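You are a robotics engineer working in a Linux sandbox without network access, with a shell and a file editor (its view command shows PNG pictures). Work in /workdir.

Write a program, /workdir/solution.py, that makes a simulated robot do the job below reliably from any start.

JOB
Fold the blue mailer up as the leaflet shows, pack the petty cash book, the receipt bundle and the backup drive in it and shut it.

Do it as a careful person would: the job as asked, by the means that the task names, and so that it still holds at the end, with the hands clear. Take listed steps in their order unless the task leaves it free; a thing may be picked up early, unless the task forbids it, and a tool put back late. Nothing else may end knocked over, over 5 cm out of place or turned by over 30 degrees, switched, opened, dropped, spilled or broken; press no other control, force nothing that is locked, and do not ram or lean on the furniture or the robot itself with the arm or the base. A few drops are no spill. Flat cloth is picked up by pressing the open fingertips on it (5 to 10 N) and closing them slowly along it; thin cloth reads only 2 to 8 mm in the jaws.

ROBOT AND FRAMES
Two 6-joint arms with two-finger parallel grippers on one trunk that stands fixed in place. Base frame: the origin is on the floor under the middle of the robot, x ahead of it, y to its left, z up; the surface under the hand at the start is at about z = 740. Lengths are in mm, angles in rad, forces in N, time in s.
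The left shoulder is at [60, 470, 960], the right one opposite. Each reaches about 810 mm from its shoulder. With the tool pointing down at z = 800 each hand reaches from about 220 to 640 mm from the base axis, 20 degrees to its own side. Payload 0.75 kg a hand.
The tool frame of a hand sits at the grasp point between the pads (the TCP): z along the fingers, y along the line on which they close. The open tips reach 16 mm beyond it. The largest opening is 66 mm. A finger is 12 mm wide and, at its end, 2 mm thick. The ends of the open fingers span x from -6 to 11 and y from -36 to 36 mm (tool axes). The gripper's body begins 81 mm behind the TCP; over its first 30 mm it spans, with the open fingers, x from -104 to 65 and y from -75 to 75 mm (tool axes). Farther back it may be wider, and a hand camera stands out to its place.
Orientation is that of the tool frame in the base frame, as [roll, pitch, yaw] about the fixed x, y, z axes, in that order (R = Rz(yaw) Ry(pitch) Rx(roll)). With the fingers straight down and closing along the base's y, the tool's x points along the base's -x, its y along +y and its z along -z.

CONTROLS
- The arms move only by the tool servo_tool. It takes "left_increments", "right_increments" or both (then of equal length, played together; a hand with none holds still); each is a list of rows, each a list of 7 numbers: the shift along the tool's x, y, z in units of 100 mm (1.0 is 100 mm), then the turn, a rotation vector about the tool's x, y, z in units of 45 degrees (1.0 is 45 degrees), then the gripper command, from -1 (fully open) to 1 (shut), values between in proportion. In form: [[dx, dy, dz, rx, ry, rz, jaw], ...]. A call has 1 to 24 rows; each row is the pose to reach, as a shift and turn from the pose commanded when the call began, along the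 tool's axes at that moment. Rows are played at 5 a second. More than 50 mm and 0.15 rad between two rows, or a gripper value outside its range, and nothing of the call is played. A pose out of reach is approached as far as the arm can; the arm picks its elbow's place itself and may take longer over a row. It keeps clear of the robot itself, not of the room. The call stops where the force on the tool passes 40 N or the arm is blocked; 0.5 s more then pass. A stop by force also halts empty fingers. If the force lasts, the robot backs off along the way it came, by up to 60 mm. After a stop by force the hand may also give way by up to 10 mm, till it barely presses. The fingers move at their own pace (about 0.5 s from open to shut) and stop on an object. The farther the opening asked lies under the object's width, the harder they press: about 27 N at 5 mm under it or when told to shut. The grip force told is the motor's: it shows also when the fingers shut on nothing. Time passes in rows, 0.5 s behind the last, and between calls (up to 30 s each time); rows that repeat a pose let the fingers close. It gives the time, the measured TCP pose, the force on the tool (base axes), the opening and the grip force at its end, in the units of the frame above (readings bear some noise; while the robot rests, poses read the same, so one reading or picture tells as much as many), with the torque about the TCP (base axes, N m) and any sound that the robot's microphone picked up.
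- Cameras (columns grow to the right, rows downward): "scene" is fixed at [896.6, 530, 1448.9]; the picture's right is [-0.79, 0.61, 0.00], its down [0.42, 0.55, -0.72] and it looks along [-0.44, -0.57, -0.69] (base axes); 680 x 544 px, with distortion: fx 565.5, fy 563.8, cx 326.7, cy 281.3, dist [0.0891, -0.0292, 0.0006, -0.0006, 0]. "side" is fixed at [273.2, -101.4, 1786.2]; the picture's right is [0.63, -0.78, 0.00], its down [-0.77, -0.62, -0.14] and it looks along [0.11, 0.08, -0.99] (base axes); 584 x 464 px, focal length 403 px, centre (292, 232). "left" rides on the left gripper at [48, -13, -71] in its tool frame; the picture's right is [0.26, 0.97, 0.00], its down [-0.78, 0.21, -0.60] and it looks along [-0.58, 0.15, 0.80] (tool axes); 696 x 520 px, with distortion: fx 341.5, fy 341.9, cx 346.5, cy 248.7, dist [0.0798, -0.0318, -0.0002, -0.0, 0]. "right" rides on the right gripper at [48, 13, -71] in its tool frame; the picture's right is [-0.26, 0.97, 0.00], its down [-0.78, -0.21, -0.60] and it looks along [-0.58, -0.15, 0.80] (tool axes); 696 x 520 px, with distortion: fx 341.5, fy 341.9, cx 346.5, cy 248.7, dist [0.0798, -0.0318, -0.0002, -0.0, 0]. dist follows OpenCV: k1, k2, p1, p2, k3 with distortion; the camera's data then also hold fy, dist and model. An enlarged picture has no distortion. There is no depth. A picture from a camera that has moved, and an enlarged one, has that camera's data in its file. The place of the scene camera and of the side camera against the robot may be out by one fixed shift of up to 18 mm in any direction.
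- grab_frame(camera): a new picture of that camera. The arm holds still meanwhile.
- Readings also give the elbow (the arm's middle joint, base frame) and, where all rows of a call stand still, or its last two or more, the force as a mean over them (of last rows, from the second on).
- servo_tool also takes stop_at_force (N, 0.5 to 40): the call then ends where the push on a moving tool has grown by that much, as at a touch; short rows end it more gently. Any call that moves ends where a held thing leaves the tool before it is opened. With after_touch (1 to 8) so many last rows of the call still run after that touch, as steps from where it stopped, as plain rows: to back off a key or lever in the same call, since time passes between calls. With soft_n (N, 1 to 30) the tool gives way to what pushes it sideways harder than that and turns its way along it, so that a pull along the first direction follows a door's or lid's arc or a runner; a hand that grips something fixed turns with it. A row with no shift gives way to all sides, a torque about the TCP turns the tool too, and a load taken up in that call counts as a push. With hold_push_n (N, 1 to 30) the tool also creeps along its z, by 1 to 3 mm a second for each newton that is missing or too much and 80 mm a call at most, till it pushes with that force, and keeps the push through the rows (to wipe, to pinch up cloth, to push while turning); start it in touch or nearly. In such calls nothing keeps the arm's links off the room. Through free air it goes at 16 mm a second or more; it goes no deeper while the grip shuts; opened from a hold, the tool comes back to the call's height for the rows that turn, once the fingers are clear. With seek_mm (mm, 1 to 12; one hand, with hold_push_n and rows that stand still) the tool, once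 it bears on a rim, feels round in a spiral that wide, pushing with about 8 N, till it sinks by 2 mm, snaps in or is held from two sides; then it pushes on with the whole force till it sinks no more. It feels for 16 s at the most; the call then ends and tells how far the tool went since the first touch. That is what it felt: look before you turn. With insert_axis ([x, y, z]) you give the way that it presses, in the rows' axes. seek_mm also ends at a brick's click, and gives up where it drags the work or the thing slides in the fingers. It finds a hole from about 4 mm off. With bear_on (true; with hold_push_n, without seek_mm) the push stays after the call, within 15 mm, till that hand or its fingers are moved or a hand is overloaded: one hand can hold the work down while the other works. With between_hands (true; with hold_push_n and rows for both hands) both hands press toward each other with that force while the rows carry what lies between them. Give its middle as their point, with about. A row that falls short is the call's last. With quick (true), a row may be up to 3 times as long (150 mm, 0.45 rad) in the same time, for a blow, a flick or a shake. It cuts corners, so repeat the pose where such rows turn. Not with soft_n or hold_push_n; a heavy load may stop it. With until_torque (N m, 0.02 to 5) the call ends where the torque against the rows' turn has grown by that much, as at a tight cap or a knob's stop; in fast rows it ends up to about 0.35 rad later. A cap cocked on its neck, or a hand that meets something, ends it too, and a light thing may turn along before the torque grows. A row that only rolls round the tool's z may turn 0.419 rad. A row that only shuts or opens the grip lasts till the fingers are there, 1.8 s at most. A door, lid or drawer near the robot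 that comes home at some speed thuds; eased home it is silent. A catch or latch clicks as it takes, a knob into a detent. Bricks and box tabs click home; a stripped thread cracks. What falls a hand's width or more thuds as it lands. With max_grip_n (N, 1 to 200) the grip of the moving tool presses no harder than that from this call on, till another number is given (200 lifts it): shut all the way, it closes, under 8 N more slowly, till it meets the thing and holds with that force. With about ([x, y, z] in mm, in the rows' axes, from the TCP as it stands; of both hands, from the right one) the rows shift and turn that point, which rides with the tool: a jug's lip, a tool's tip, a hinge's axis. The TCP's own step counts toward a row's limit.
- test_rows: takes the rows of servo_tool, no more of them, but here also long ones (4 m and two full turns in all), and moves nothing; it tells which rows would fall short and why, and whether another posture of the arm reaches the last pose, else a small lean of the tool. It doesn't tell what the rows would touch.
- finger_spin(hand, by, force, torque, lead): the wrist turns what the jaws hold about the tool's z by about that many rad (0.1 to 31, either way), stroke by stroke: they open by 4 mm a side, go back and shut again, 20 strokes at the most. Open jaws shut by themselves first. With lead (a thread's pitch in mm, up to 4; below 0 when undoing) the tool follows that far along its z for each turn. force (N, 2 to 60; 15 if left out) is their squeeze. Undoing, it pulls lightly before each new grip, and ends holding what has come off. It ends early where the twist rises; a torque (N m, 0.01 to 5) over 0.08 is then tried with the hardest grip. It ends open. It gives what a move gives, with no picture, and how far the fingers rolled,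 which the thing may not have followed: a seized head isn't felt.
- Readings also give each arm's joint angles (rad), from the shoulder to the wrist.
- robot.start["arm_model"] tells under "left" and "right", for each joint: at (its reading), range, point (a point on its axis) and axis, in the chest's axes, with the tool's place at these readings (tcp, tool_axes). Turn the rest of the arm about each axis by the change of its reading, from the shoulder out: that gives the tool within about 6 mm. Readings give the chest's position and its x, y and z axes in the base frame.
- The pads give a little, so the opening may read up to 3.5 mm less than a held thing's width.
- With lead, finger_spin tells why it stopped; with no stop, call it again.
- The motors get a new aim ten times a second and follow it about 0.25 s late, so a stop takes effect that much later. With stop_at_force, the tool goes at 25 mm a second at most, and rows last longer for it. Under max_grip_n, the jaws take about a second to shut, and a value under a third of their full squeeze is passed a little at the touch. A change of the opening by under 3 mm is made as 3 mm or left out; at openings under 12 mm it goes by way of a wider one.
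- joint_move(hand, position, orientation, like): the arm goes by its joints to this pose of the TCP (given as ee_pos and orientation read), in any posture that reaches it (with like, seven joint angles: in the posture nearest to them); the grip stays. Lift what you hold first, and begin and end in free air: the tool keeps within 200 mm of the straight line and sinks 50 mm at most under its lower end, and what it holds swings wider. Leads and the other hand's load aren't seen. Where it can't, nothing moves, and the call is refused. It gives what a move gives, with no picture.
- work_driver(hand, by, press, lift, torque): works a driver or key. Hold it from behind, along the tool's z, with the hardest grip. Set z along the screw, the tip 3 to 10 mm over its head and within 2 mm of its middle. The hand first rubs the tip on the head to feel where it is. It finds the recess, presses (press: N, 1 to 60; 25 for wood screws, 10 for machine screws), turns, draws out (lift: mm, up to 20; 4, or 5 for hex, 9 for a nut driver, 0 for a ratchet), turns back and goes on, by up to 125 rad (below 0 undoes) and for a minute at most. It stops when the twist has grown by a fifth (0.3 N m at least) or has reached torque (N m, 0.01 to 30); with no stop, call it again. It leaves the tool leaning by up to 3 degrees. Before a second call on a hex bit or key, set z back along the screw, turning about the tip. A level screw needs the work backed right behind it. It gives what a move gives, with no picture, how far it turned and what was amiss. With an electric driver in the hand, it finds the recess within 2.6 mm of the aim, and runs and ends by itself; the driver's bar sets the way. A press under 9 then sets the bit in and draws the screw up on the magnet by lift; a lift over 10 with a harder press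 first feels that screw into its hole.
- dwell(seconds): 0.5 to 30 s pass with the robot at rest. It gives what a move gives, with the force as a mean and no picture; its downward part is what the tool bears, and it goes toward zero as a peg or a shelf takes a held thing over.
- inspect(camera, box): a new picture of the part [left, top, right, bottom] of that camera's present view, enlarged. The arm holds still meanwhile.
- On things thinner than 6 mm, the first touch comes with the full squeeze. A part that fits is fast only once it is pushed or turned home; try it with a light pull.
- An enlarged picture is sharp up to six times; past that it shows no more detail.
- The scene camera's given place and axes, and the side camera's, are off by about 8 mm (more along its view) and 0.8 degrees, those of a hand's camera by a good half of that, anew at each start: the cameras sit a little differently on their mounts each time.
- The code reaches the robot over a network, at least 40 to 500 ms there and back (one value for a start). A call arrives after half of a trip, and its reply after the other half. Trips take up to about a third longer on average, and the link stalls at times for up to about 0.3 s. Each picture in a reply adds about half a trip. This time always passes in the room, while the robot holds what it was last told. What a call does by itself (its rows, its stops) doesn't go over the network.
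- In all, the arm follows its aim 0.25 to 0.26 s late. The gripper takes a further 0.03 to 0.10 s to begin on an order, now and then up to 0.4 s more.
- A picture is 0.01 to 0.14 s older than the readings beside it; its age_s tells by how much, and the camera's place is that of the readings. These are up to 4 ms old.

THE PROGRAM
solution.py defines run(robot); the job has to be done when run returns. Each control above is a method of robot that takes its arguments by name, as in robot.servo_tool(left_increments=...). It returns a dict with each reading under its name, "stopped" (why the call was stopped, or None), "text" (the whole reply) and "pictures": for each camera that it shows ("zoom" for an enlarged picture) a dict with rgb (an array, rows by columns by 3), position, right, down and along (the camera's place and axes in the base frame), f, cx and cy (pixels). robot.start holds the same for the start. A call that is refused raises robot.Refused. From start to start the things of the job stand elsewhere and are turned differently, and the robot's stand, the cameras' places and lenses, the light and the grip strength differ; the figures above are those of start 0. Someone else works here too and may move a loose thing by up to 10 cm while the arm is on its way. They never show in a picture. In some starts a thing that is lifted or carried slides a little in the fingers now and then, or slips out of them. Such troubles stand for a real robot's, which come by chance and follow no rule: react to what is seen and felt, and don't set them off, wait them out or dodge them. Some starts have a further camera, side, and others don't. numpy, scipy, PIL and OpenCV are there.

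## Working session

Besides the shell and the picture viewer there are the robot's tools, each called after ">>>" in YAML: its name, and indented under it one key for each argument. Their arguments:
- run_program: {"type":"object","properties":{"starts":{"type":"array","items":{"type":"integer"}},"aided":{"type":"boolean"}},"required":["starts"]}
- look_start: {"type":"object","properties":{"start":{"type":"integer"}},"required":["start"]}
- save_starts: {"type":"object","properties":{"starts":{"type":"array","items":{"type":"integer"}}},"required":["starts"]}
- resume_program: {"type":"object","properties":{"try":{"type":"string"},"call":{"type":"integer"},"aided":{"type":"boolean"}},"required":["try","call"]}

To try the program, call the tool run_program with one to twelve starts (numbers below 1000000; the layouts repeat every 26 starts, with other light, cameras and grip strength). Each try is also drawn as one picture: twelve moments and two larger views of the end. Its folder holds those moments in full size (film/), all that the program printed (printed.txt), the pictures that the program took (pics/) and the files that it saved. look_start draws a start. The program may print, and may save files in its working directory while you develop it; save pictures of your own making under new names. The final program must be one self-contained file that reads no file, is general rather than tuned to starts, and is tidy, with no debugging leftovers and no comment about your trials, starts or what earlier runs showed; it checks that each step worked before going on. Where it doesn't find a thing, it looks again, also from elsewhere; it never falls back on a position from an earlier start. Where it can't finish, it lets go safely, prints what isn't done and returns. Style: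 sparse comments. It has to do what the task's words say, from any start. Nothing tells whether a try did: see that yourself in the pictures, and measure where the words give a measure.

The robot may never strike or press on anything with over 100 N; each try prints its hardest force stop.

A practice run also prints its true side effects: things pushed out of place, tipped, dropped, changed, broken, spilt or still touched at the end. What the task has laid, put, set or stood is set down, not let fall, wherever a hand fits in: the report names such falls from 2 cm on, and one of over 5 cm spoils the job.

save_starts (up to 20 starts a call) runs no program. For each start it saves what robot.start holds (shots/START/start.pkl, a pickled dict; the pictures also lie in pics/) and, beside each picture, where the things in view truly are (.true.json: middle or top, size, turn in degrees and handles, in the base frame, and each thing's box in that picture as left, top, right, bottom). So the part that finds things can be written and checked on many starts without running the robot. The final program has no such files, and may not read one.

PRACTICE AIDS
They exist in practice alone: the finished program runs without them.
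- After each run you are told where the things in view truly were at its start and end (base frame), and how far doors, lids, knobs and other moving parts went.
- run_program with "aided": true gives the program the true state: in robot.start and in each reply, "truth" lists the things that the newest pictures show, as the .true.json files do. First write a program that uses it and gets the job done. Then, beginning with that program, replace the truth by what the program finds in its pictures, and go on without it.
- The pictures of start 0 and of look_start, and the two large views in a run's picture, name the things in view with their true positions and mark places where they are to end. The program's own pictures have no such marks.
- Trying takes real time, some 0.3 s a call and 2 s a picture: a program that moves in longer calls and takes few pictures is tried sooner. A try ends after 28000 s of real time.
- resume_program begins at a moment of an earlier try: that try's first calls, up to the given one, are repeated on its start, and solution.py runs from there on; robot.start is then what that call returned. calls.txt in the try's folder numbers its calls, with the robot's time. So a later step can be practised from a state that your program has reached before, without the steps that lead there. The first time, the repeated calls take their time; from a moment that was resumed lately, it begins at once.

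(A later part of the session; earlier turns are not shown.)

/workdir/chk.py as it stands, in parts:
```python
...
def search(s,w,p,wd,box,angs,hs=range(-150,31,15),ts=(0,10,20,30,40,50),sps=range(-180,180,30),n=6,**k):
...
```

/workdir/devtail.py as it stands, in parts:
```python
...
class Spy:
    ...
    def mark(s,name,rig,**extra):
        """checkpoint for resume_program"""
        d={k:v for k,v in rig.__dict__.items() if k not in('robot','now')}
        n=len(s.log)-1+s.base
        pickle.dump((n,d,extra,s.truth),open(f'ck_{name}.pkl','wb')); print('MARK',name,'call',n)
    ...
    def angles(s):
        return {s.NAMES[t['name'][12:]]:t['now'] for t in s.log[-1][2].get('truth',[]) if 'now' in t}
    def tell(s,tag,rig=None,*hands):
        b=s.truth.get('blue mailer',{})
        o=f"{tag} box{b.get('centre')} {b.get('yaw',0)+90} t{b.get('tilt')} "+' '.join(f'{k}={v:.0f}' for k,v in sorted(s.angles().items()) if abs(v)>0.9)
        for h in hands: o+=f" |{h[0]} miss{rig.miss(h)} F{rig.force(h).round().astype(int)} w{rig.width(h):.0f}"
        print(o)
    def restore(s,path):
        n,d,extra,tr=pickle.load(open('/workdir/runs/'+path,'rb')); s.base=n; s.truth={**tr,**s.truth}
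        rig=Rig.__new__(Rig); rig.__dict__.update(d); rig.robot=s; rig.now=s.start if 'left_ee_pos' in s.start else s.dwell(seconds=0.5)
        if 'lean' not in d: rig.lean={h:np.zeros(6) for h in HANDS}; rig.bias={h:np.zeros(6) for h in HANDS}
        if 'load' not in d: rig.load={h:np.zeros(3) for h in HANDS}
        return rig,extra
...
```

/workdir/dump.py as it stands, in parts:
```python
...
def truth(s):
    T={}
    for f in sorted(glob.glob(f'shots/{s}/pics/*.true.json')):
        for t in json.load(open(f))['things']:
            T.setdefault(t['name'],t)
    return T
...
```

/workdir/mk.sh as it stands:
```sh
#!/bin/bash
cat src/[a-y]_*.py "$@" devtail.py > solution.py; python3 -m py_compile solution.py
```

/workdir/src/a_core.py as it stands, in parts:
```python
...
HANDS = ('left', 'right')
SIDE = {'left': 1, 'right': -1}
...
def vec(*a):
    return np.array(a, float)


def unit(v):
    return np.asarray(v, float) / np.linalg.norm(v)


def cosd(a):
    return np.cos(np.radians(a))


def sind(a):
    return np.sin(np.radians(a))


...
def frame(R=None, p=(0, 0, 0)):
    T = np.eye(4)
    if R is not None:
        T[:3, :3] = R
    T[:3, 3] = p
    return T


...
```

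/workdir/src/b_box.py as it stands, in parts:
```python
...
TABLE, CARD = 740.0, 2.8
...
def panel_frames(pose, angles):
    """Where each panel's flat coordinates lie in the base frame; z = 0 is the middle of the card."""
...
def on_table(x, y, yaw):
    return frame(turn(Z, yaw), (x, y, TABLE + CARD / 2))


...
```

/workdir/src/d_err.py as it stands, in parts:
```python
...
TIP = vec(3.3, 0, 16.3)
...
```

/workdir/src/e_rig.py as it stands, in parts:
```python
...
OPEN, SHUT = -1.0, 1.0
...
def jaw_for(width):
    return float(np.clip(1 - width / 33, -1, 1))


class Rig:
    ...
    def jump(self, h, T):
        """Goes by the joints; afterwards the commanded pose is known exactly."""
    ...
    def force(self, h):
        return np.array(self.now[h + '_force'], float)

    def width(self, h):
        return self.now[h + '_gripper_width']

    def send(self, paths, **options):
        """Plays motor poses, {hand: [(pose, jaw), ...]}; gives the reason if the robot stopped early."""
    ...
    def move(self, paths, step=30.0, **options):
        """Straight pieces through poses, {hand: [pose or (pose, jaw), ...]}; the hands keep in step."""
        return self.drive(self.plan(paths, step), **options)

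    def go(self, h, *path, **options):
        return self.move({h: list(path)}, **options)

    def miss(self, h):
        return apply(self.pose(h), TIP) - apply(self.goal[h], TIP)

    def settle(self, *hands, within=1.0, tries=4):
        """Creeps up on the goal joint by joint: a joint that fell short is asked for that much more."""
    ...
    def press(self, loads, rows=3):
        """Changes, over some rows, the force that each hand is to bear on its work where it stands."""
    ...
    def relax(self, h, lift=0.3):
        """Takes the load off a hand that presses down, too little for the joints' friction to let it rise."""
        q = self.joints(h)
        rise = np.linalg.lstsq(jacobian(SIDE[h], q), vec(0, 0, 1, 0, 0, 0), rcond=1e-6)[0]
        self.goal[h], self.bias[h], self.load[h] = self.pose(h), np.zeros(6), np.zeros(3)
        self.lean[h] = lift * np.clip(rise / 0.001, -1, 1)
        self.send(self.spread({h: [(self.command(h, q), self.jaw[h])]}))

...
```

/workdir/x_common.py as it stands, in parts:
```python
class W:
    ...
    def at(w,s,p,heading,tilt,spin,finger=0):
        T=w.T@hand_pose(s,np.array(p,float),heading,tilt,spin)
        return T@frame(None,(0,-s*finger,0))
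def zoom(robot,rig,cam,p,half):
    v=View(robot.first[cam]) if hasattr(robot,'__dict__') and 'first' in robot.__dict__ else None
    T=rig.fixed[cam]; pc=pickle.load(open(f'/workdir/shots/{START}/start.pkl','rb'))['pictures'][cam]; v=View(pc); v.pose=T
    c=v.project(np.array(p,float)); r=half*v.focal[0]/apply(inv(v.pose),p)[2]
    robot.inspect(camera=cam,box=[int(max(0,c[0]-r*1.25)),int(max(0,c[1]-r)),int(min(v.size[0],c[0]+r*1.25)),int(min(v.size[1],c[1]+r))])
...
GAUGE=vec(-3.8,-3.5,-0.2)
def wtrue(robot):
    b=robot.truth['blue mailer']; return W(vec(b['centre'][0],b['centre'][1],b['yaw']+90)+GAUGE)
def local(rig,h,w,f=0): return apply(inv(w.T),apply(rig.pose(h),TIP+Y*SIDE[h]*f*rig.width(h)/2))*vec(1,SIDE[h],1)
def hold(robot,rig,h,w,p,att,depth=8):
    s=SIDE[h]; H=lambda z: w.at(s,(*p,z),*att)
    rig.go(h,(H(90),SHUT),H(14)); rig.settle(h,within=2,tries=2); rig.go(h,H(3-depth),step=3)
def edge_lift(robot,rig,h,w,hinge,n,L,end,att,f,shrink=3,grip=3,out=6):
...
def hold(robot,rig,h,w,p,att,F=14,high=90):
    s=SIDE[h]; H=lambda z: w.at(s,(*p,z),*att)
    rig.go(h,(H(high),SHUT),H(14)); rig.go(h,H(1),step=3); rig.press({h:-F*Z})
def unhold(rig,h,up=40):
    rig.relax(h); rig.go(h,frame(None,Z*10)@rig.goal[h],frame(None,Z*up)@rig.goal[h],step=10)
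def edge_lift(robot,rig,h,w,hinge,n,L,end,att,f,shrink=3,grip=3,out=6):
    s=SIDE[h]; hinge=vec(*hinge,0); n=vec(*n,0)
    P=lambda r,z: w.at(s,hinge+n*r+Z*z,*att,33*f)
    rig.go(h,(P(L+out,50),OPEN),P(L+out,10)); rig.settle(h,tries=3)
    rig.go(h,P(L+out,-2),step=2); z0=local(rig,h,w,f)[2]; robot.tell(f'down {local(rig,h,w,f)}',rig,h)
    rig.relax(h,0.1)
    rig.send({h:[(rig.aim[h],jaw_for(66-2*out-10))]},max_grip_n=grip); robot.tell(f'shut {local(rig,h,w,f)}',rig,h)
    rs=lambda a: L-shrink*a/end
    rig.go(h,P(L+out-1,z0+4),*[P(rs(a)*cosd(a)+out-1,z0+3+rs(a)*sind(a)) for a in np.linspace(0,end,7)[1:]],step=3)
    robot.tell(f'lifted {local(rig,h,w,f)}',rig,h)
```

```bash
cd /workdir; cat >> x_common.py <<'E'
def pl(robot):
    b=robot.truth['blue mailer']; return vec(b['centre'][0],b['centre'][1],b['yaw']+90)+GAUGE
def drag(robot,rig,a,b,uv,F=8,att=(-75,14,-75)):
    a,b=vec(*a),vec(*b)
    H=lambda p,z:{h:W(p).at(SIDE[h],(*uv,z),*att) for h in HANDS}
    rig.move({h:[(H(a,110)[h],SHUT),H(a,14)[h]] for h in HANDS})
    rig.move({h:[H(a,1)[h]] for h in HANDS},step=3); rig.press({h:-F*Z for h in HANDS}); robot.tell('pressed',rig,*HANDS)
    rig.move({h:[H(a+(b-a)*t,1)[h] for t in (.25,.5,.75,1)] for h in HANDS},step=6); robot.tell(f'dragged {b}',rig,*HANDS)
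    for h in HANDS: rig.relax(h)
    rig.move({h:[frame(None,Z*10)@rig.goal[h],frame(None,Z*110)@rig.goal[h]] for h in HANDS},step=15); robot.tell('up',rig,*HANDS)
E
cat > e12.py <<'E'
START=15
def experiment(robot):
    rig,x=robot.restore('007_start15/ck_cal.pkl'); w=W(x['place'])
    L,R='left','right'
    zoom(robot,rig,'side',(450,60,740),130)
    for h in HANDS: rig.jump(h,w.at(SIDE[h],(100,160,130),-75,14,-75))
    drag(robot,rig,x['place'],(305,15,6),(100,135)); w=wtrue(robot)
    robot.mark('drag',rig)
    rig.move({L:[w.at(1,(200,190,110),-90,5,0)],R:[w.at(-1,(185,45,100),-50,20,-60)]})
    hold(robot,rig,R,w,(185,45),(-50,20,-60)); robot.tell('hold',rig,R); w=wtrue(robot)
    edge_lift(robot,rig,L,w,(208,97),(0,1),60.5,55,(-90,5,0),1)
    rig.now=robot.dwell(seconds=3);  robot.tell('dwell',rig,L)
    rig.go(L,(frame(None,(0,25,10))@rig.goal[L],OPEN),max_grip_n=200); rig.go(L,w.at(1,(200,200,110),-90,7,0)); robot.tell('free',rig,L,R)
    unhold(rig,R,60); robot.tell('unhold',rig,R)
    hold(robot,rig,R,w,(0,30),(-90,15,-90),high=60); robot.tell('hold',rig,R); w=wtrue(robot)
    robot.mark('wing',rig)
E
./mk.sh x_common.py e12.py
```

```text
(no output)
```

>>> resume_program:
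  try: "007_start15"
  call: 47
  aided: true

```text
start 15: the program ran to its end; ended at 141 s after 31 calls; force stops 0; side effects: records is still touched; picture: runs/026_start15/film.png
truly, at the start (base frame, mm): blue mailer middle [335.0, 11.0, 741.0], turned -92.0 degrees; petty cash book middle [694.0, -173.0, 748.0], turned 175.0 degrees; blue mailer inside top [339.0, 10.0, 743.0], turned -92.0 degrees; receipt bundle middle [517.0, -294.0, 748.0], turned -155.0 degrees; backup drive middle [722.0, 280.0, 748.0], turned -37.0 degrees; blue mailer left outer wall middle [341.0, 153.0, 741.0], turned to 0.0 degrees (shut 90.0, open 0.0); blue mailer left wall top middle [342.0, 191.0, 741.0], turned to 0.0 degrees (shut 90.0, open 0.0); blue mailer right inner wall middle [327.0, -207.0, 741.0], turned to 0.0 degrees (shut 90.0, open 0.0); blue mailer right wall top middle [329.0, -170.0, 741.0], turned to 0.0 degrees (shut 90.0, open 0.0); blue mailer left front ear middle [241.0, 149.0, 741.0], turned to -0.0 degrees (shut 90.0, open 0.0); blue mailer left inner wall middle [344.0, 229.0, 741.0], turned to 0.0 degrees (shut 90.0, open 0.0); blue mailer right outer wall middle [330.0, -132.0, 741.0], turned to 0.0 degrees (shut 90.0, open 0.0); blue mailer right back ear middle [430.0, -128.0, 741.0], turned to 0.0 degrees (shut 90.0, open 0.0); blue mailer left back ear middle [440.0, 142.0, 741.0], turned to 0.0 degrees (shut 90.0, open 0.0); blue mailer front wall middle [235.0, 14.0, 741.0], turned to 0.0 degrees (shut 90.0, open 0.0); blue mailer back wall middle [437.0, 7.0, 741.0], turned to -0.0 degrees (shut 90.0, open 0.0)
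truly, at the end (base frame, mm): blue mailer middle [319.0, 16.0, 741.0], turned -85.0 degrees; petty cash book middle [694.0, -173.0, 748.0], turned 175.0 degrees; blue mailer inside top [323.0, 16.0, 743.0], turned -85.0 degrees; receipt bundle middle [517.0, -294.0, 748.0], turned -155.0 degrees; backup drive middle [722.0, 280.0, 748.0], turned -37.0 degrees; blue mailer front wall middle [219.0, 6.0, 742.0], turned to 0.0 degrees (shut 90.0, open 0.0); blue mailer back wall middle [420.0, 26.0, 742.0], turned to 0.0 degrees (shut 90.0, open 0.0); blue mailer right outer wall middle [333.0, -126.0, 742.0], turned to 0.0 degrees (shut 90.0, open 0.0); blue mailer right front ear middle [233.0, -128.0, 742.0], turned to 0.0 degrees (shut 90.0, open 0.0); blue mailer right back ear middle [431.0, -109.0, 742.0], turned to 0.0 degrees (shut 90.0, open 0.0); blue mailer left lid wing middle [508.0, 158.0, 742.0], turned to 1.4 degrees (shut 90.0, open 0.0); blue mailer right wall top middle [336.0, -164.0, 742.0], turned to -0.0 degrees (shut 90.0, open 0.0); blue mailer left back ear middle [405.0, 160.0, 742.0], turned to 0.0 degrees (shut 90.0, open 0.0); blue mailer left outer wall middle [305.0, 158.0, 742.0], turned to 0.0 degrees (shut 90.0, open 0.0); blue mailer right inner wall middle [340.0, -201.0, 742.0], turned to -0.0 degrees (shut 90.0, open 0.0); blue mailer left front ear middle [207.0, 141.0, 742.0], turned to 0.0 degrees (shut 90.0, open 0.0)
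truly, parts that move: blue mailer left outer wall turns from 90 (shut) to 0 (open) degrees: 0 at the start, 0 to 0 on the way, 0 at the end; blue mailer left wall top turns from 90 (shut) to 0 (open) degrees: 0 at the start, 0 to 0 on the way, -0 at the end; blue mailer right inner wall turns from 90 (shut) to 0 (open) degrees: 0 at the start, 0 to 0 on the way, -0 at the end; blue mailer right wall top turns from 90 (shut) to 0 (open) degrees: 0 at the start, 0 to 0 on the way, -0 at the end; blue mailer left front ear turns from 90 (shut) to 0 (open) degrees: -0 at the start, -0 to -0 on the way, 0 at the end; blue mailer left inner wall turns from 90 (shut) to 0 (open) degrees: 0 at the start, 0 to 0 on the way, -0 at the end; blue mailer right outer wall turns from 90 (shut) to 0 (open) degrees: 0 at the start, 0 to 0 on the way, 0 at the end; blue mailer right back ear turns from 90 (shut) to 0 (open) degrees: 0 at the start, 0 to 0 on the way, 0 at the end
pressed box[337.0, 11.0, 742.0] -3.0 t0  |l miss[-0.2  1.4  3.8] F[-4  6 20] w0 |r miss[-1.8 -0.3  2.3] F[ 1  0 17] w0
dragged [305.  15.   6.] box[318.0, 14.0, 742.0] 5.0 t0  |l miss[2.1 0.4 4.1] F[ 8 -5  3] w0 |r miss[ 4.8 -5.9  2.6] F[-3 -9 13] w0
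up box[318.0, 14.0, 742.0] 5.0 t0  |l miss[-0.9 -0.  -0.8] F[ 0 -1 -4] w0 |r miss[-0.7 -0.8 -1.4] F[-1 -1 -4] w0
MARK drag call 57
hold box[319.0, 15.0, 742.0] 6.0 t0  |r miss[-1.1  1.1  3.1] F[ 1  0 17] w0
down [208.8 164.    1.3] box[319.0, 15.0, 742.0] 6.0 t0  |l miss[0.7 0.5 3.2] F[-9  6  5] w66
shut [207.5 154.9   2.3] box[319.0, 15.0, 742.0] 6.0 t0  |l miss[-1.5  1.1  0.1] F[ 7 -4  0] w45
lifted [207.9 124.3  54.1] box[319.0, 15.0, 742.0] 6.0 t0 wingL=1 |l miss[-0.1 -0.1  1.8] F[-9  7  0] w45
dwell box[319.0, 15.0, 742.0] 6.0 t0 wingL=1 |l miss[-0.1 -0.8  2. ] F[-7  5  0] w45
free box[319.0, 15.0, 742.0] 6.0 t0 wingL=1 |l miss[ 0.4  0.1 -4.2] F[ 8 -4 -2] w66 |r miss[-1.2  1.   3.2] F[ 1  1 15] w0
unhold box[319.0, 15.0, 742.0] 6.0 t0 wingL=1 |r miss[ 0.  -2.2 -2.2] F[-1 -2 -4] w0
hold box[319.0, 16.0, 741.0] 5.0 t0 wingL=1 |r miss[-0.6  0.9  3. ] F[ 2  4 20] w0
MARK wing call 78
```

```bash
cd /workdir; sed -i 's/jaw_for(66-2\*out-10)/SHUT/' x_common.py; cat > e12.py <<'E'
START=15
def experiment(robot):
    rig,x=robot.restore('026_start15/ck_drag.pkl')
    L,R='left','right'
    zoom(robot,rig,'side',(450,60,740),130); w=wtrue(robot)
    rig.move({L:[w.at(1,(200,190,110),-90,5,0)],R:[w.at(-1,(185,45,100),-50,20,-60)]})
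    hold(robot,rig,R,w,(185,45),(-50,20,-60)); robot.tell('hold',rig,R); w=wtrue(robot)
    edge_lift(robot,rig,L,w,(208,97),(0,1),60.5,55,(-90,5,0),1)
    rig.now=robot.dwell(seconds=3);  robot.tell('dwell',rig,L)
    rig.go(L,(frame(None,(0,25,10))@rig.goal[L],OPEN),max_grip_n=200); rig.go(L,w.at(1,(200,200,110),-90,7,0)); robot.tell('free',rig,L,R)
    unhold(rig,R,60); robot.tell('unhold',rig,R)
    hold(robot,rig,R,w,(0,30),(-90,15,-90),high=60); robot.tell('hold',rig,R); w=wtrue(robot)
    robot.mark('wing',rig)
E
./mk.sh x_common.py e12.py
```

```text
(no output)
```

>>> resume_program:
  try: "026_start15"
  call: 57
  aided: true

```text
start 15: the program ran to its end; ended at 145 s after 22 calls; force stops 0; side effects: records is still touched; picture: runs/027_start15/film.png
truly, at the start (base frame, mm): blue mailer middle [335.0, 11.0, 741.0], turned -92.0 degrees; petty cash book middle [694.0, -173.0, 748.0], turned 175.0 degrees; blue mailer inside top [339.0, 10.0, 743.0], turned -92.0 degrees; receipt bundle middle [517.0, -294.0, 748.0], turned -155.0 degrees; backup drive middle [722.0, 280.0, 748.0], turned -37.0 degrees; blue mailer left outer wall middle [341.0, 153.0, 741.0], turned to 0.0 degrees (shut 90.0, open 0.0); blue mailer left wall top middle [342.0, 191.0, 741.0], turned to 0.0 degrees (shut 90.0, open 0.0); blue mailer right inner wall middle [327.0, -207.0, 741.0], turned to 0.0 degrees (shut 90.0, open 0.0); blue mailer right wall top middle [329.0, -170.0, 741.0], turned to 0.0 degrees (shut 90.0, open 0.0); blue mailer left front ear middle [241.0, 149.0, 741.0], turned to -0.0 degrees (shut 90.0, open 0.0); blue mailer left inner wall middle [344.0, 229.0, 741.0], turned to 0.0 degrees (shut 90.0, open 0.0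); blue mailer right outer wall middle [330.0, -132.0, 741.0], turned to 0.0 degrees (shut 90.0, open 0.0); blue mailer right back ear middle [430.0, -128.0, 741.0], turned to 0.0 degrees (shut 90.0, open 0.0); blue mailer left back ear middle [440.0, 142.0, 741.0], turned to 0.0 degrees (shut 90.0, open 0.0); blue mailer front wall middle [235.0, 14.0, 741.0], turned to 0.0 degrees (shut 90.0, open 0.0); blue mailer back wall middle [437.0, 7.0, 741.0], turned to -0.0 degrees (shut 90.0, open 0.0)
truly, at the end (base frame, mm): blue mailer middle [321.0, 17.0, 741.0], turned -86.0 degrees; petty cash book middle [694.0, -173.0, 748.0], turned 175.0 degrees; blue mailer inside top [325.0, 18.0, 743.0], turned -86.0 degrees; receipt bundle middle [517.0, -294.0, 748.0], turned -155.0 degrees; backup drive middle [722.0, 280.0, 748.0], turned -37.0 degrees; blue mailer front wall middle [220.0, 10.0, 742.0], turned to 0.0 degrees (shut 90.0, open 0.0); blue mailer back wall middle [422.0, 25.0, 742.0], turned to 0.0 degrees (shut 90.0, open 0.0); blue mailer right outer wall middle [332.0, -125.0, 742.0], turned to 0.0 degrees (shut 90.0, open 0.0); blue mailer left lid wing middle [512.0, 154.0, 752.0], turned to 23.7 degrees (shut 90.0, open 0.0); blue mailer right front ear middle [232.0, -125.0, 742.0], turned to 0.0 degrees (shut 90.0, open 0.0); blue mailer right back ear middle [431.0, -109.0, 742.0], turned to 0.0 degrees (shut 90.0, open 0.0); blue mailer right wall top middle [335.0, -163.0, 742.0], turned to -0.0 degrees (shut 90.0, open 0.0); blue mailer left back ear middle [410.0, 160.0, 742.0], turned to 0.0 degrees (shut 90.0, open 0.0); blue mailer left outer wall middle [310.0, 160.0, 742.0], turned to 0.0 degrees (shut 90.0, open 0.0); blue mailer right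 inner wall middle [338.0, -200.0, 742.0], turned to -0.0 degrees (shut 90.0, open 0.0); blue mailer left front ear middle [211.0, 144.0, 742.0], turned to 0.0 degrees (shut 90.0, open 0.0)
truly, parts that move: blue mailer left outer wall turns from 90 (shut) to 0 (open) degrees: 0 at the start, 0 to 0 on the way, 0 at the end; blue mailer left wall top turns from 90 (shut) to 0 (open) degrees: 0 at the start, 0 to 0 on the way, -0 at the end; blue mailer right inner wall turns from 90 (shut) to 0 (open) degrees: 0 at the start, 0 to 0 on the way, -0 at the end; blue mailer right wall top turns from 90 (shut) to 0 (open) degrees: 0 at the start, 0 to 0 on the way, -0 at the end; blue mailer left front ear turns from 90 (shut) to 0 (open) degrees: -0 at the start, -0 to -0 on the way, 0 at the end; blue mailer left inner wall turns from 90 (shut) to 0 (open) degrees: 0 at the start, 0 to 0 on the way, -0 at the end; blue mailer right outer wall turns from 90 (shut) to 0 (open) degrees: 0 at the start, 0 to 0 on the way, 0 at the end; blue mailer right back ear turns from 90 (shut) to 0 (open) degrees: 0 at the start, 0 to 0 on the way, 0 at the end
hold box[319.0, 15.0, 742.0] 6.0 t0  |r miss[-0.6  1.7  2.8] F[ 8  8 15] w0
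down [210.  163.5   1.2] box[319.0, 15.0, 742.0] 6.0 t0  |l miss[2.  0.2 3.1] F[-8  5  5] w66
shut [212.3 153.    2. ] box[320.0, 16.0, 742.0] 5.0 t0  |l miss[ 1.5  7.6 -0.8] F[1 4 0] w30
lifted [208.2 102.5  55.4] box[321.0, 17.0, 742.0] 5.0 t0 wingL=24 |l miss[0.1 0.4 1.2] F[-9  6  1] w0
dwell box[321.0, 17.0, 742.0] 5.0 t0 wingL=24 |l miss[ 0.3 -0.1  1.1] F[-6  4  0] w0
free box[321.0, 17.0, 742.0] 5.0 t0 wingL=24 |l miss[ 0.4  0.1 -4.3] F[ 8 -4 -1] w66 |r miss[ 0.1 -0.6  3. ] F[ 4  2 16] w0
unhold box[321.0, 17.0, 742.0] 5.0 t0 wingL=24 |r miss[-0.1 -2.4 -1.7] F[-2 -2 -4] w0
hold box[321.0, 17.0, 741.0] 4.0 t0 wingL=24 |r miss[-1.4  0.4  3. ] F[ 2  1 21] w0
MARK wing call 79
```

```bash
cd /workdir; cat runs/027_start15/calls.txt | sed -n 58,70p; cat > e13.py <<'E'
START=15
def experiment(robot):
    rig,x=robot.restore('026_start15/ck_drag.pkl')
    L,R='left','right'
    zoom(robot,rig,'side',(450,60,740),130); w=wtrue(robot)
    rig.move({L:[w.at(1,(200,190,110),-90,5,0)],R:[w.at(-1,(185,45,100),-50,20,-60)]})
    hold(robot,rig,R,w,(185,45),(-50,20,-60)); robot.tell('hold',rig,R); w=wtrue(robot)
    P=lambda r,z: w.at(1,(208,97+r,z),-90,5,0,33)
    rig.go(L,(P(66.5,50),OPEN),P(66.5,10)); rig.settle(L,tries=3)
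    rig.go(L,P(66.5,-2),step=2); z0=local(rig,L,w,1)[2]; robot.tell(f'down {local(rig,L,w,1)}',rig,L)
    rig.relax(L,0.1); robot.mark('down',rig)
    rig.send({L:[(rig.aim[L],SHUT)]},max_grip_n=2)
    def st():
        a=robot.angles().get('wingL',0); p=local(rig,L,wtrue(robot),1); e=vec(97+60.5*cosd(a)+1.4*sind(a),1.4+60.5*sind(a)-1.4*cosd(a))
        print(f't{rig.now["time"]:.1f} a{a:.0f} tip{p} edge-tip{e-p[1:]+(0,1)} w{rig.width(L):.1f} g{rig.now["left_finger_force"]} miss{rig.miss(L)}')
    st()
    for a in (5,12,20,30,40,50,60):
        rig.go(L,P(60.5*cosd(a)+6,z0+60.5*sind(a)),step=3); st()
E
./mk.sh x_common.py e13.py
```

```text
58 102.5 s inspect
59 106.1 s servo_tool
60 107.6 s servo_tool
61 109.3 s servo_tool
62 110.6 s servo_tool
63 112.3 s servo_tool
64 113.2 s servo_tool
65 114.1 s servo_tool
66 115.0 s servo_tool
67 116.9 s servo_tool
68 117.8 s servo_tool
69 123.5 s servo_tool
70 129.6 s servo_tool
```

>>> resume_program:
  try: "026_start15"
  call: 57
  aided: true

```text
start 15: the program ran to its end; ended at 134 s after 19 calls; force stops 0; side effects: records lid is still touched; picture: runs/028_start15/film.png
truly, at the start (base frame, mm): blue mailer middle [335.0, 11.0, 741.0], turned -92.0 degrees; petty cash book middle [694.0, -173.0, 748.0], turned 175.0 degrees; blue mailer inside top [339.0, 10.0, 743.0], turned -92.0 degrees; receipt bundle middle [517.0, -294.0, 748.0], turned -155.0 degrees; backup drive middle [722.0, 280.0, 748.0], turned -37.0 degrees; blue mailer left outer wall middle [341.0, 153.0, 741.0], turned to 0.0 degrees (shut 90.0, open 0.0); blue mailer left wall top middle [342.0, 191.0, 741.0], turned to 0.0 degrees (shut 90.0, open 0.0); blue mailer right inner wall middle [327.0, -207.0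, 741.0], turned to 0.0 degrees (shut 90.0, open 0.0); blue mailer right wall top middle [329.0, -170.0, 741.0], turned to 0.0 degrees (shut 90.0, open 0.0); blue mailer left front ear middle [241.0, 149.0, 741.0], turned to -0.0 degrees (shut 90.0, open 0.0); blue mailer left inner wall middle [344.0, 229.0, 741.0], turned to 0.0 degrees (shut 90.0, open 0.0); blue mailer right outer wall middle [330.0, -132.0, 741.0], turned to 0.0 degrees (shut 90.0, open 0.0); blue mailer right back ear middle [430.0, -128.0, 741.0], turned to 0.0 degrees (shut 90.0, open 0.0); blue mailer left back ear middle [440.0, 142.0, 741.0], turned to 0.0 degrees (shut 90.0, open 0.0); blue mailer front wall middle [235.0, 14.0, 741.0], turned to 0.0 degrees (shut 90.0, open 0.0); blue mailer back wall middle [437.0, 7.0, 741.0], turned to -0.0 degrees (shut 90.0, open 0.0)
truly, at the end (base frame, mm): blue mailer middle [320.0, 15.0, 742.0], turned -85.0 degrees; petty cash book middle [694.0, -173.0, 748.0], turned 175.0 degrees; blue mailer inside top [324.0, 16.0, 743.0], turned -85.0 degrees; receipt bundle middle [517.0, -294.0, 748.0], turned -155.0 degrees; backup drive middle [722.0, 280.0, 748.0], turned -37.0 degrees; blue mailer lid middle [520.0, 34.0, 741.0], turned to 0.0 degrees (shut 90.0, open 0.0); blue mailer left lid wing middle [509.0, 156.0, 742.0], turned to 1.2 degrees (shut 90.0, open 0.0); blue mailer right lid wing middle [532.0, -89.0, 742.0], turned to 0.1 degrees (shut 90.0, open 0.0); blue mailer back wall middle [421.0, 24.0, 741.0], turned to -0.0 degrees (shut 90.0, open 0.0); blue mailer right back ear middle [432.0, -110.0, 742.0], turned to 0.0 degrees (shut 90.0, open 0.0); blue mailer tuck flap middle [615.0, 42.0, 742.0], turned to 0.0 degrees (shut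 90.0, open 0.0); blue mailer left back ear middle [407.0, 159.0, 742.0], turned to 0.0 degrees (shut 90.0, open 0.0); blue mailer right outer wall middle [333.0, -127.0, 742.0], turned to 0.0 degrees (shut 90.0, open 0.0); blue mailer right wall top middle [336.0, -165.0, 742.0], turned to -0.0 degrees (shut 90.0, open 0.0); blue mailer left outer wall middle [307.0, 158.0, 742.0], turned to 0.0 degrees (shut 90.0, open 0.0); blue mailer left wall top middle [303.0, 195.0, 742.0], turned to -0.0 degrees (shut 90.0, open 0.0)
truly, parts that move: blue mailer left outer wall turns from 90 (shut) to 0 (open) degrees: 0 at the start, 0 to 0 on the way, 0 at the end; blue mailer left wall top turns from 90 (shut) to 0 (open) degrees: 0 at the start, 0 to 0 on the way, -0 at the end; blue mailer right inner wall turns from 90 (shut) to 0 (open) degrees: 0 at the start, 0 to 0 on the way, -0 at the end; blue mailer right wall top turns from 90 (shut) to 0 (open) degrees: 0 at the start, 0 to 0 on the way, -0 at the end; blue mailer left front ear turns from 90 (shut) to 0 (open) degrees: -0 at the start, -0 to -0 on the way, -0 at the end; blue mailer left inner wall turns from 90 (shut) to 0 (open) degrees: 0 at the start, 0 to 0 on the way, -0 at the end; blue mailer right outer wall turns from 90 (shut) to 0 (open) degrees: 0 at the start, 0 to 0 on the way, 0 at the end; blue mailer right back ear turns from 90 (shut) to 0 (open) degrees: 0 at the start, 0 to 0 on the way, 0 at the end
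hold box[320.0, 15.0, 742.0] 6.0 t0  |r miss[-0.2  2.1  3. ] F[10 11 15] w0
down [209.7 162.4   1.4] box[320.0, 15.0, 742.0] 6.0 t0  |l miss[ 1.8 -0.9  3.4] F[-8  6  3] w66
MARK down call 68
t123.7 a0 tip[207.7 157.2   2.3] edge-tip[ 0.3 -1. ] w39.2 g0.8 miss[ 0.3  4.6 -0.4]
t125.3 a3 tip[206.7 156.8   5.5] edge-tip[ 0.7 -1.1] w35.4 g1.8 miss[ 0.9  5.3 -2.6]
t126.6 a1 tip[204.9 145.7  14.4] edge-tip[ 11.8 -12.2] w25.0 g0.0 miss[-0.6  0.3 -1.3]
t128.1 a1 tip[206.5 130.4  26.5] edge-tip[ 27.1 -24.2] w0.0 g18.9 miss[ 0.8 -0.1  1.6]
t129.6 a1 tip[204.9 126.9  32.5] edge-tip[ 30.6 -30.3] w0.0 g18.6 miss[-1.   0.7 -2. ]
t131.1 a1 tip[205.2 121.1  40.1] edge-tip[ 36.5 -37.9] w0.0 g19.0 miss[-0.8  0.9 -3. ]
t132.6 a1 tip[206.5 113.3  51. ] edge-tip[ 44.2 -48.8] w0.0 g19.0 miss[0.4 0.7 0.5]
t134.1 a1 tip[205.7 104.2  58.2] edge-tip[ 53.4 -55.9] w0.0 g18.6 miss[-0.5  0.1  1.5]
```

```bash
cd /workdir; cat > e13.py <<'E'
START=15
def experiment(robot):
    rig,x=robot.restore('028_start15/ck_down.pkl')
    L,R='left','right'
    zoom(robot,rig,'side',(450,60,740),130); w=wtrue(robot)
    P=lambda r,z: w.at(1,(208,97+r,z),-90,5,0,33)
    z0=local(rig,L,w,1)[2]
    rig.send({L:[(rig.aim[L],SHUT)]},max_grip_n=2)
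    def st():
        a=robot.angles().get('wingL',0); p=local(rig,L,wtrue(robot),1); e=vec(97+60.5*cosd(a)+1.4*sind(a),2.4+60.5*sind(a)-1.4*cosd(a))
        print(f't{rig.now["time"]:.1f} a{a:.0f} tip{p} edge-tip{e-p[1:]} w{rig.width(L):.1f} g{rig.now["left_finger_force"]} miss{rig.miss(L)} F{rig.force(L)}')
    st()
    rig.go(L,P(66.5,z0-2),step=2); rig.press({L:-6*Z},rows=1); st()
    robot.inspect(camera='left',box=[400,200,696,420])
    zoom(robot,rig,'side',(450,60,740),130)
    rig.press({L:0*Z},rows=1)
    for a in (5,12,20,30,40,50,60):
        rig.go(L,P(60.5*cosd(a)+6,z0+60.5*sind(a)),step=3); st()
E
./mk.sh x_common.py e13.py
```

```text
(no output)
```

>>> resume_program:
  try: "028_start15"
  call: 68
  aided: true

```text
start 15: the program ran to its end; ended at 140 s after 14 calls; force stops 0; side effects: records lid is still touched; picture: runs/029_start15/film.png
truly, at the start (base frame, mm): blue mailer middle [335.0, 11.0, 741.0], turned -92.0 degrees; petty cash book middle [694.0, -173.0, 748.0], turned 175.0 degrees; blue mailer inside top [339.0, 10.0, 743.0], turned -92.0 degrees; receipt bundle middle [517.0, -294.0, 748.0], turned -155.0 degrees; backup drive middle [722.0, 280.0, 748.0], turned -37.0 degrees; blue mailer left outer wall middle [341.0, 153.0, 741.0], turned to 0.0 degrees (shut 90.0, open 0.0); blue mailer left wall top middle [342.0, 191.0, 741.0], turned to 0.0 degrees (shut 90.0, open 0.0); blue mailer right inner wall middle [327.0, -207.0, 741.0], turned to 0.0 degrees (shut 90.0, open 0.0); blue mailer right wall top middle [329.0, -170.0, 741.0], turned to 0.0 degrees (shut 90.0, open 0.0); blue mailer left front ear middle [241.0, 149.0, 741.0], turned to -0.0 degrees (shut 90.0, open 0.0);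 blue mailer left inner wall middle [344.0, 229.0, 741.0], turned to 0.0 degrees (shut 90.0, open 0.0); blue mailer right outer wall middle [330.0, -132.0, 741.0], turned to 0.0 degrees (shut 90.0, open 0.0); blue mailer right back ear middle [430.0, -128.0, 741.0], turned to 0.0 degrees (shut 90.0, open 0.0); blue mailer left back ear middle [440.0, 142.0, 741.0], turned to 0.0 degrees (shut 90.0, open 0.0); blue mailer front wall middle [235.0, 14.0, 741.0], turned to 0.0 degrees (shut 90.0, open 0.0); blue mailer back wall middle [437.0, 7.0, 741.0], turned to -0.0 degrees (shut 90.0, open 0.0)
truly, at the end (base frame, mm): blue mailer middle [321.0, 16.0, 742.0], turned -85.0 degrees; petty cash book middle [694.0, -173.0, 748.0], turned 175.0 degrees; blue mailer inside top [325.0, 16.0, 743.0], turned -85.0 degrees; receipt bundle middle [517.0, -294.0, 748.0], turned -155.0 degrees; backup drive middle [722.0, 280.0, 748.0], turned -37.0 degrees; blue mailer lid middle [521.0, 32.0, 741.0], turned to 0.0 degrees (shut 90.0, open 0.0); blue mailer left lid wing middle [512.0, 155.0, 746.0], turned to 9.6 degrees (shut 90.0, open 0.0); blue mailer right lid wing middle [531.0, -90.0, 742.0], turned to 0.1 degrees (shut 90.0, open 0.0); blue mailer back wall middle [422.0, 24.0, 741.0], turned to -0.0 degrees (shut 90.0, open 0.0); blue mailer right back ear middle [431.0, -110.0, 742.0], turned to 0.0 degrees (shut 90.0, open 0.0); blue mailer tuck flap middle [616.0, 40.0, 742.0], turned to 0.0 degrees (shut 90.0, open 0.0); blue mailer left back ear middle [409.0, 159.0, 742.0], turned to 0.0 degrees (shut 90.0, open 0.0); blue mailer right outer wall middle [332.0, -126.0, 742.0], turned to 0.0 degrees (shut 90.0, open 0.0); blue mailer left outer wall middle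 [309.0, 159.0, 742.0], turned to 0.0 degrees (shut 90.0, open 0.0); blue mailer right wall top middle [335.0, -164.0, 742.0], turned to -0.0 degrees (shut 90.0, open 0.0); blue mailer left wall top middle [306.0, 196.0, 742.0], turned to -0.0 degrees (shut 90.0, open 0.0)
truly, parts that move: blue mailer left outer wall turns from 90 (shut) to 0 (open) degrees: 0 at the start, 0 to 0 on the way, 0 at the end; blue mailer left wall top turns from 90 (shut) to 0 (open) degrees: 0 at the start, 0 to 0 on the way, -0 at the end; blue mailer right inner wall turns from 90 (shut) to 0 (open) degrees: 0 at the start, 0 to 0 on the way, -0 at the end; blue mailer right wall top turns from 90 (shut) to 0 (open) degrees: 0 at the start, 0 to 0 on the way, -0 at the end; blue mailer left front ear turns from 90 (shut) to 0 (open) degrees: -0 at the start, -0 to -0 on the way, -0 at the end; blue mailer left inner wall turns from 90 (shut) to 0 (open) degrees: 0 at the start, 0 to 0 on the way, -0 at the end; blue mailer right outer wall turns from 90 (shut) to 0 (open) degrees: 0 at the start, 0 to 0 on the way, 0 at the end; blue mailer right back ear turns from 90 (shut) to 0 (open) degrees: 0 at the start, 0 to 0 on the way, 0 at the end
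t124.0 a0 tip[208.  157.2   2.4] edge-tip[ 0.3 -1.2] w39.2 g1.4 miss[ 0.5  4.6 -0.3] F[ 1.7  1.6 -1.9]
t126.6 a0 tip[207.4 156.9   1.5] edge-tip[ 0.6 -0.5] w35.0 g8.2 miss[1.6 5.4 0.7] F[ 5.7 -0.5  2.5]
t129.9 a2 tip[206.1 156.4   3.3] edge-tip[ 1.1 -0.7] w29.0 g1.9 miss[ 0.1  8.  -5.1] F[ 0.7  3.7 -3.5]
t131.2 a7 tip[206.7 155.8   9.3] edge-tip[ 1.3 -0.6] w29.2 g2.4 miss[ 0.7  8.5 -6.4] F[ 1.1  3.9 -5.1]
t132.5 a15 tip[207.2 153.2  17.2] edge-tip[ 2.6 -0.6] w29.2 g2.5 miss[ 1.1  9.2 -6.6] F[ 1.1  3.5 -4.9]
t134.0 a27 tip[207.4 148.5  29. ] edge-tip[2.9 0. ] w29.2 g2.2 miss[ 1.2  8.9 -4.4] F[-0.6  4.8 -4. ]
t136.5 a10 tip[205.8 121.1  43.6] edge-tip[ 35.8 -32.5] w4.8 g0.0 miss[ 1.  -0.4  0.8] F[ 0.3 -0.7 -2.4]
t138.2 a10 tip[205.9 111.3  52.3] edge-tip[ 45.5 -41.1] w0.0 g15.1 miss[ 0.9 -0.3  1.8] F[-8.5  5.3  0.9]
t139.7 a10 tip[204.5 102.3  58.6] edge-tip[ 54.6 -47.5] w0.0 g14.7 miss[-0.6 -0.8  2. ] F[-9.1  7.   0.7]
```

```bash
cd /workdir
cat > c2.py <<'E'
from chk import *
for x in (395,):
  w=W((x,0,0)); box=on_table(x,0,0)
  for p in ((-45,60),(-45,90),(-25,90)):
    print(x,p); search(-1,w,(*p,3),0,box,[{'back':a} for a in (105,122,140)],hs=range(-90,31,20),ts=(20,35,45),sps=range(-180,180,30),n=4,skip=('floor','front','outerL','outerR','innerL','innerR','topL','topR','earFL','earFR'))
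E
time python3 c2.py
```

```text
395 (-45, 60)
(np.float64(-8.2), 30, 45, 30, 'bridge-tuck', [-47, 70, 126])
(np.float64(-8.5), -30, 35, -180, 'cam-lid', [-80, 18, -43])
(np.float64(-8.9), 30, 45, 0, 'bridge-tuck', [-47, 71, 96])
(np.float64(-9.0), -30, 45, -30, 'wrist-BEAM', [-114, 26, 142])
395 (-45, 90)
(np.float64(-3.8), -70, 45, 150, 'neck-wingR', [138, 26, 61])
(np.float64(-8.1), -30, 35, -180, 'cam-wingR', [-93, 17, -31])
(np.float64(-8.2), 30, 45, 30, 'bridge-tuck', [-49, 66, 130])
(np.float64(-8.9), 30, 45, 0, 'bridge-tuck', [-49, 67, 100])
395 (-25, 90)
(np.float64(-9.7), 10, 45, -30, 'bridge-tuck', [-65, 50, 87])
(np.float64(-9.9), -30, 45, -180, 'cam-wingR', [-126, 26, 2])
(np.float64(-10.0), 30, 45, -180, 'fore2-tuck', [-50, 66, -82])
(np.float64(-10.1), -30, 45, -30, 'bridge-wingR', [-126, 25, 150])
real	0m13.358s
user	0m23.582s
sys	0m2.124s
```

```bash
cd /workdir; cat > c2.py <<'E'
from chk import *
for x,y,yaw in ((325,20,5),(345,20,10)):
  w=W((x,y,yaw)); box=on_table(x,y,yaw)
  for p in ((-35,70),(-35,95)):
   for top in (115,125):
    print(x,p,top); search(-1,w,(*p,3),0,box,[{'back':a,'lid':5} for a in (top-15,top)],hs=range(-110,31,20),ts=(10,20,35,45),sps=range(-180,180,30),n=3,skip=('floor','front','outerL','outerR','innerL','innerR','topL','topR','earFL','earFR'))
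E
time python3 c2.py
```

```text
325 (-35, 70) 115
(np.float64(2.9), -70, 45, 30, 'rail-TABLE', [142, 25, -61])
(np.float64(-1.8), -10, 20, 120, 'rail-lid', [-29, 33, -154])
(np.float64(-1.9), -70, 45, 60, 'rail-wingR', [143, 25, -31])
325 (-35, 70) 125
(np.float64(-7.4), -70, 45, 150, 'd405-BEAM', [144, 26, 58])
(np.float64(-8.9), 30, 35, -90, 'rail-lid', [-40, 63, 3])
(np.float64(-9.3), 30, 35, -60, 'rail-lid', [-40, 63, 33])
325 (-35, 95) 115
(np.float64(5.2), -70, 35, 120, 'cam-wingR', [117, 14, 54])
(np.float64(2.9), -70, 45, 30, 'rail-TABLE', [141, 28, -63])
(np.float64(2.5), -90, 45, -180, 'rail-wingR', [102, 34, 124])
325 (-35, 95) 125
(np.float64(-0.3), -70, 45, 0, 'd405-wingR', [141, 28, -92])
(np.float64(-7.2), -70, 45, 150, 'cam-wingR', [143, 28, 56])
(np.float64(-8.1), -90, 45, 150, 'cam-wingR', [102, 34, 94])
345 (-35, 70) 115
(np.float64(5.2), 30, 35, 60, 'wrist-BEAM', [-43, 57, 149])
(np.float64(5.0), 30, 35, -60, 'wrist-BEAM', [-43, 58, 29])
(np.float64(3.4), 30, 35, -90, 'wrist-BEAM', [-43, 58, -1])
345 (-35, 70) 125
(np.float64(-3.9), 10, 35, -60, 'rail-lid', [-53, 43, 43])
(np.float64(-4.0), 10, 35, 60, 'd405-wingR', [-54, 42, 163])
(np.float64(-4.3), 10, 35, 90, 'wrist-BEAM', [-54, 42, -166])
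345 (-35, 95) 115
(np.float64(7.9), 30, 35, 60, 'wrist-BEAM', [-45, 54, 151])
(np.float64(7.7), 30, 35, -60, 'wrist-BEAM', [-45, 55, 31])
(np.float64(6.3), -10, 20, 150, 'cam-lid', [-29, 28, -134])
345 (-35, 95) 125
(np.float64(0.5), -50, 45, 30, 'rail-wingR', [168, 25, -94])
(np.float64(-0.3), -70, 45, 0, 'd405-wingR', [121, 28, -81])
(np.float64(-3.1), 10, 35, 60, 'rail-lid', [-58, 39, 166])
real	0m34.547s
user	1m2.551s
sys	0m5.775s
```

```bash
cd /workdir; cat >> x_common.py <<'E'
def K(s): return 'L' if s>0 else 'R'
def PF(w,ang): return panel_frames(w.T@frame(None,Z*(CARD/2+0.7)),ang)
def clampat(F,point,along,ydir):
    """tool with tips' middle at flat point, fingers along in-plane dir, tool y = ydir*normal"""
    z=unit(vec(*along,0)); y=Z*ydir; R=np.c_[np.cross(y,z),y,z]
    return F@frame(R,vec(*point,0)-R@TIP)
E
cat > e14.py <<'E'
START=15
def experiment(robot):
    rig,x=robot.restore('027_start15/ck_wing.pkl')
    L,R='left','right'
    zoom(robot,rig,'side',(450,60,740),130); w=wtrue(robot)
    unhold(rig,R,50); hold(robot,rig,R,w,(-25,60),(-60,20,-90),F=18,high=50); w=wtrue(robot); robot.tell('hold',rig,R)
    S=lambda u,v,z: w.at(1,(u,v,z),-90,55,0,33)
    rig.go(L,S(188,185,70),S(188,175,8),step=20); rig.settle(L)
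    rig.go(L,S(188,132,5),step=6); robot.tell(f'{local(rig,L,w,1)}',rig,L)
    G=lambda th: clampat(PF(w,{'back':th,'wingL':35})['wingL'],(188,97+36),(0,-1),1)
    print(G(0),S(188,132,5))
    rig.go(L,(G(0),jaw_for(16)),step=4); rig.go(L,(G(0),SHUT),max_grip_n=200); robot.tell(f'clamp {rig.width(L)}',rig,L)
    robot.mark('clamp',rig)
    for a,b in ((0,20),(20,45),(45,70),(70,95)):
        rig.go(L,*[G(t) for t in np.linspace(a,b,5)[1:]],step=8); robot.tell(f'{b}',rig,L,R)
        zoom(robot,rig,'scene',(400,60,800),160); robot.tell('')
    rig.now=robot.dwell(seconds=6)
    rig.go(L,*[G(t) for t in np.linspace(95,55,7)[1:]],step=10); robot.tell('back',rig,L)
    rig.go(L,(G(55),jaw_for(30))); rig.go(L,G(55)@frame(None,-70*Z)); robot.tell('free',rig,L)
    robot.mark('raised',rig)
E
./mk.sh x_common.py e14.py
```

```text
(no output)
```

>>> resume_program:
  try: "027_start15"
  call: 79
  aided: true

```text
start 15: the program ran to its end; ended at 158 s after 8 calls; force stops 0; side effects: records is still touched; picture: runs/030_start15/film.png
truly, at the start (base frame, mm): blue mailer middle [335.0, 11.0, 741.0], turned -92.0 degrees; petty cash book middle [694.0, -173.0, 748.0], turned 175.0 degrees; blue mailer inside top [339.0, 10.0, 743.0], turned -92.0 degrees; receipt bundle middle [517.0, -294.0, 748.0], turned -155.0 degrees; backup drive middle [722.0, 280.0, 748.0], turned -37.0 degrees; blue mailer left outer wall middle [341.0, 153.0, 741.0], turned to 0.0 degrees (shut 90.0, open 0.0); blue mailer left wall top middle [342.0, 191.0, 741.0], turned to 0.0 degrees (shut 90.0, open 0.0); blue mailer right inner wall middle [327.0, -207.0, 741.0], turned to 0.0 degrees (shut 90.0, open 0.0); blue mailer right wall top middle [329.0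, -170.0, 741.0], turned to 0.0 degrees (shut 90.0, open 0.0); blue mailer left front ear middle [241.0, 149.0, 741.0], turned to -0.0 degrees (shut 90.0, open 0.0); blue mailer left inner wall middle [344.0, 229.0, 741.0], turned to 0.0 degrees (shut 90.0, open 0.0); blue mailer right outer wall middle [330.0, -132.0, 741.0], turned to 0.0 degrees (shut 90.0, open 0.0); blue mailer right back ear middle [430.0, -128.0, 741.0], turned to 0.0 degrees (shut 90.0, open 0.0); blue mailer left back ear middle [440.0, 142.0, 741.0], turned to 0.0 degrees (shut 90.0, open 0.0); blue mailer front wall middle [235.0, 14.0, 741.0], turned to 0.0 degrees (shut 90.0, open 0.0); blue mailer back wall middle [437.0, 7.0, 741.0], turned to -0.0 degrees (shut 90.0, open 0.0)
truly, at the end (base frame, mm): blue mailer middle [322.0, 19.0, 741.0], turned -86.0 degrees; petty cash book middle [694.0, -173.0, 748.0], turned 175.0 degrees; blue mailer inside top [326.0, 19.0, 743.0], turned -86.0 degrees; receipt bundle middle [517.0, -294.0, 748.0], turned -155.0 degrees; backup drive middle [722.0, 280.0, 748.0], turned -37.0 degrees; blue mailer left lid wing middle [513.0, 155.0, 752.0], turned to 23.7 degrees (shut 90.0, open 0.0); blue mailer right outer wall middle [333.0, -124.0, 742.0], turned to 0.0 degrees (shut 90.0, open 0.0); blue mailer front wall middle [221.0, 11.0, 742.0], turned to 0.0 degrees (shut 90.0, open 0.0); blue mailer left back ear middle [411.0, 161.0, 742.0], turned to 0.0 degrees (shut 90.0, open 0.0); blue mailer right front ear middle [233.0, -124.0, 742.0], turned to 0.0 degrees (shut 90.0, open 0.0); blue mailer right wall top middle [335.0, -162.0, 742.0], turned to -0.0 degrees (shut 90.0, open 0.0); blue mailer lid middle [521.0, 34.0, 742.0], turned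 to -0.0 degrees (shut 90.0, open 0.0); blue mailer back wall middle [422.0, 26.0, 742.0], turned to 0.0 degrees (shut 90.0, open 0.0); blue mailer right back ear middle [431.0, -108.0, 742.0], turned to 0.0 degrees (shut 90.0, open 0.0); blue mailer right inner wall middle [338.0, -199.0, 742.0], turned to -0.0 degrees (shut 90.0, open 0.0); blue mailer tuck flap middle [617.0, 42.0, 742.0], turned to 0.0 degrees (shut 90.0, open 0.0)
truly, parts that move: blue mailer left outer wall turns from 90 (shut) to 0 (open) degrees: 0 at the start, 0 to 0 on the way, 0 at the end; blue mailer left wall top turns from 90 (shut) to 0 (open) degrees: 0 at the start, 0 to 0 on the way, 0 at the end; blue mailer right inner wall turns from 90 (shut) to 0 (open) degrees: 0 at the start, 0 to 0 on the way, -0 at the end; blue mailer right wall top turns from 90 (shut) to 0 (open) degrees: 0 at the start, 0 to 0 on the way, -0 at the end; blue mailer left front ear turns from 90 (shut) to 0 (open) degrees: -0 at the start, -0 to -0 on the way, 0 at the end; blue mailer left inner wall turns from 90 (shut) to 0 (open) degrees: 0 at the start, 0 to 0 on the way, -0 at the end; blue mailer right outer wall turns from 90 (shut) to 0 (open) degrees: 0 at the start, 0 to 0 on the way, 0 at the end; blue mailer right back ear turns from 90 (shut) to 0 (open) degrees: 0 at the start, 0 to 0 on the way, 0 at the end
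hold box[322.0, 19.0, 741.0] 4.0 t0 wingL=24 |r miss[-1.1  1.8  3.4] F[ 2  3 24] w0
[188.8 132.9   5.3] box[322.0, 19.0, 741.0] 4.0 t0 wingL=24 |l miss[0.7 0.8 0.3] F[-5  3  4] w66
[[  1.    0.    0.1 493.2]
 [  0.1  -0.6  -0.8 167.3]
 [  0.    0.8  -0.6 772.1]
 [  0.    0.    0.    1. ]] [[ -1.   -0.    0.1 500.7]
 [ -0.1   0.6  -0.8 154.3]
 [ -0.   -0.8  -0.6 781.4]
 [  0.    0.    0.    1. ]]
Traceback (most recent call last):
  File "solution.py", line 782, in run
    try: experiment(spy)
         ~~~~~~~~~~^^^^^
  File "solution.py", line 733, in experiment
    rig.go(L,(G(0),jaw_for(16)),step=4); rig.go(L,(G(0),SHUT),max_grip_n=200); robot.tell(f'clamp {rig.width(L)}',rig,L)
    ~~~~~~^^^^^^^^^^^^^^^^^^^^^^^^^^^^^
  File "solution.py", line 554, in go
    return self.move({h: list(path)}, **options)
           ~~~~~~~~~^^^^^^^^^^^^^^^^^^^^^^^^^^^^
  File "solution.py", line 551, in move
    return self.drive(self.plan(paths, step), **options)
                      ~~~~~~~~~^^^^^^^^^^^^^
  File "solution.py", line 520, in plan
    raise Failed(f'the {h} arm cannot reach {np.round(blend(A, T, t)[:3, 3])} {q}')
<run_path>.Failed: the left arm cannot reach [495. 164. 774.] [-0.3  0.8  1.6 -1.4  0.9  3.1]
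```

```bash
cd /workdir; sed -i 's/(0,-1),1)/(0,-1),-1)/; /print(G(0),S/d' e14.py; ./mk.sh x_common.py e14.py
```

```text
(no output)
```

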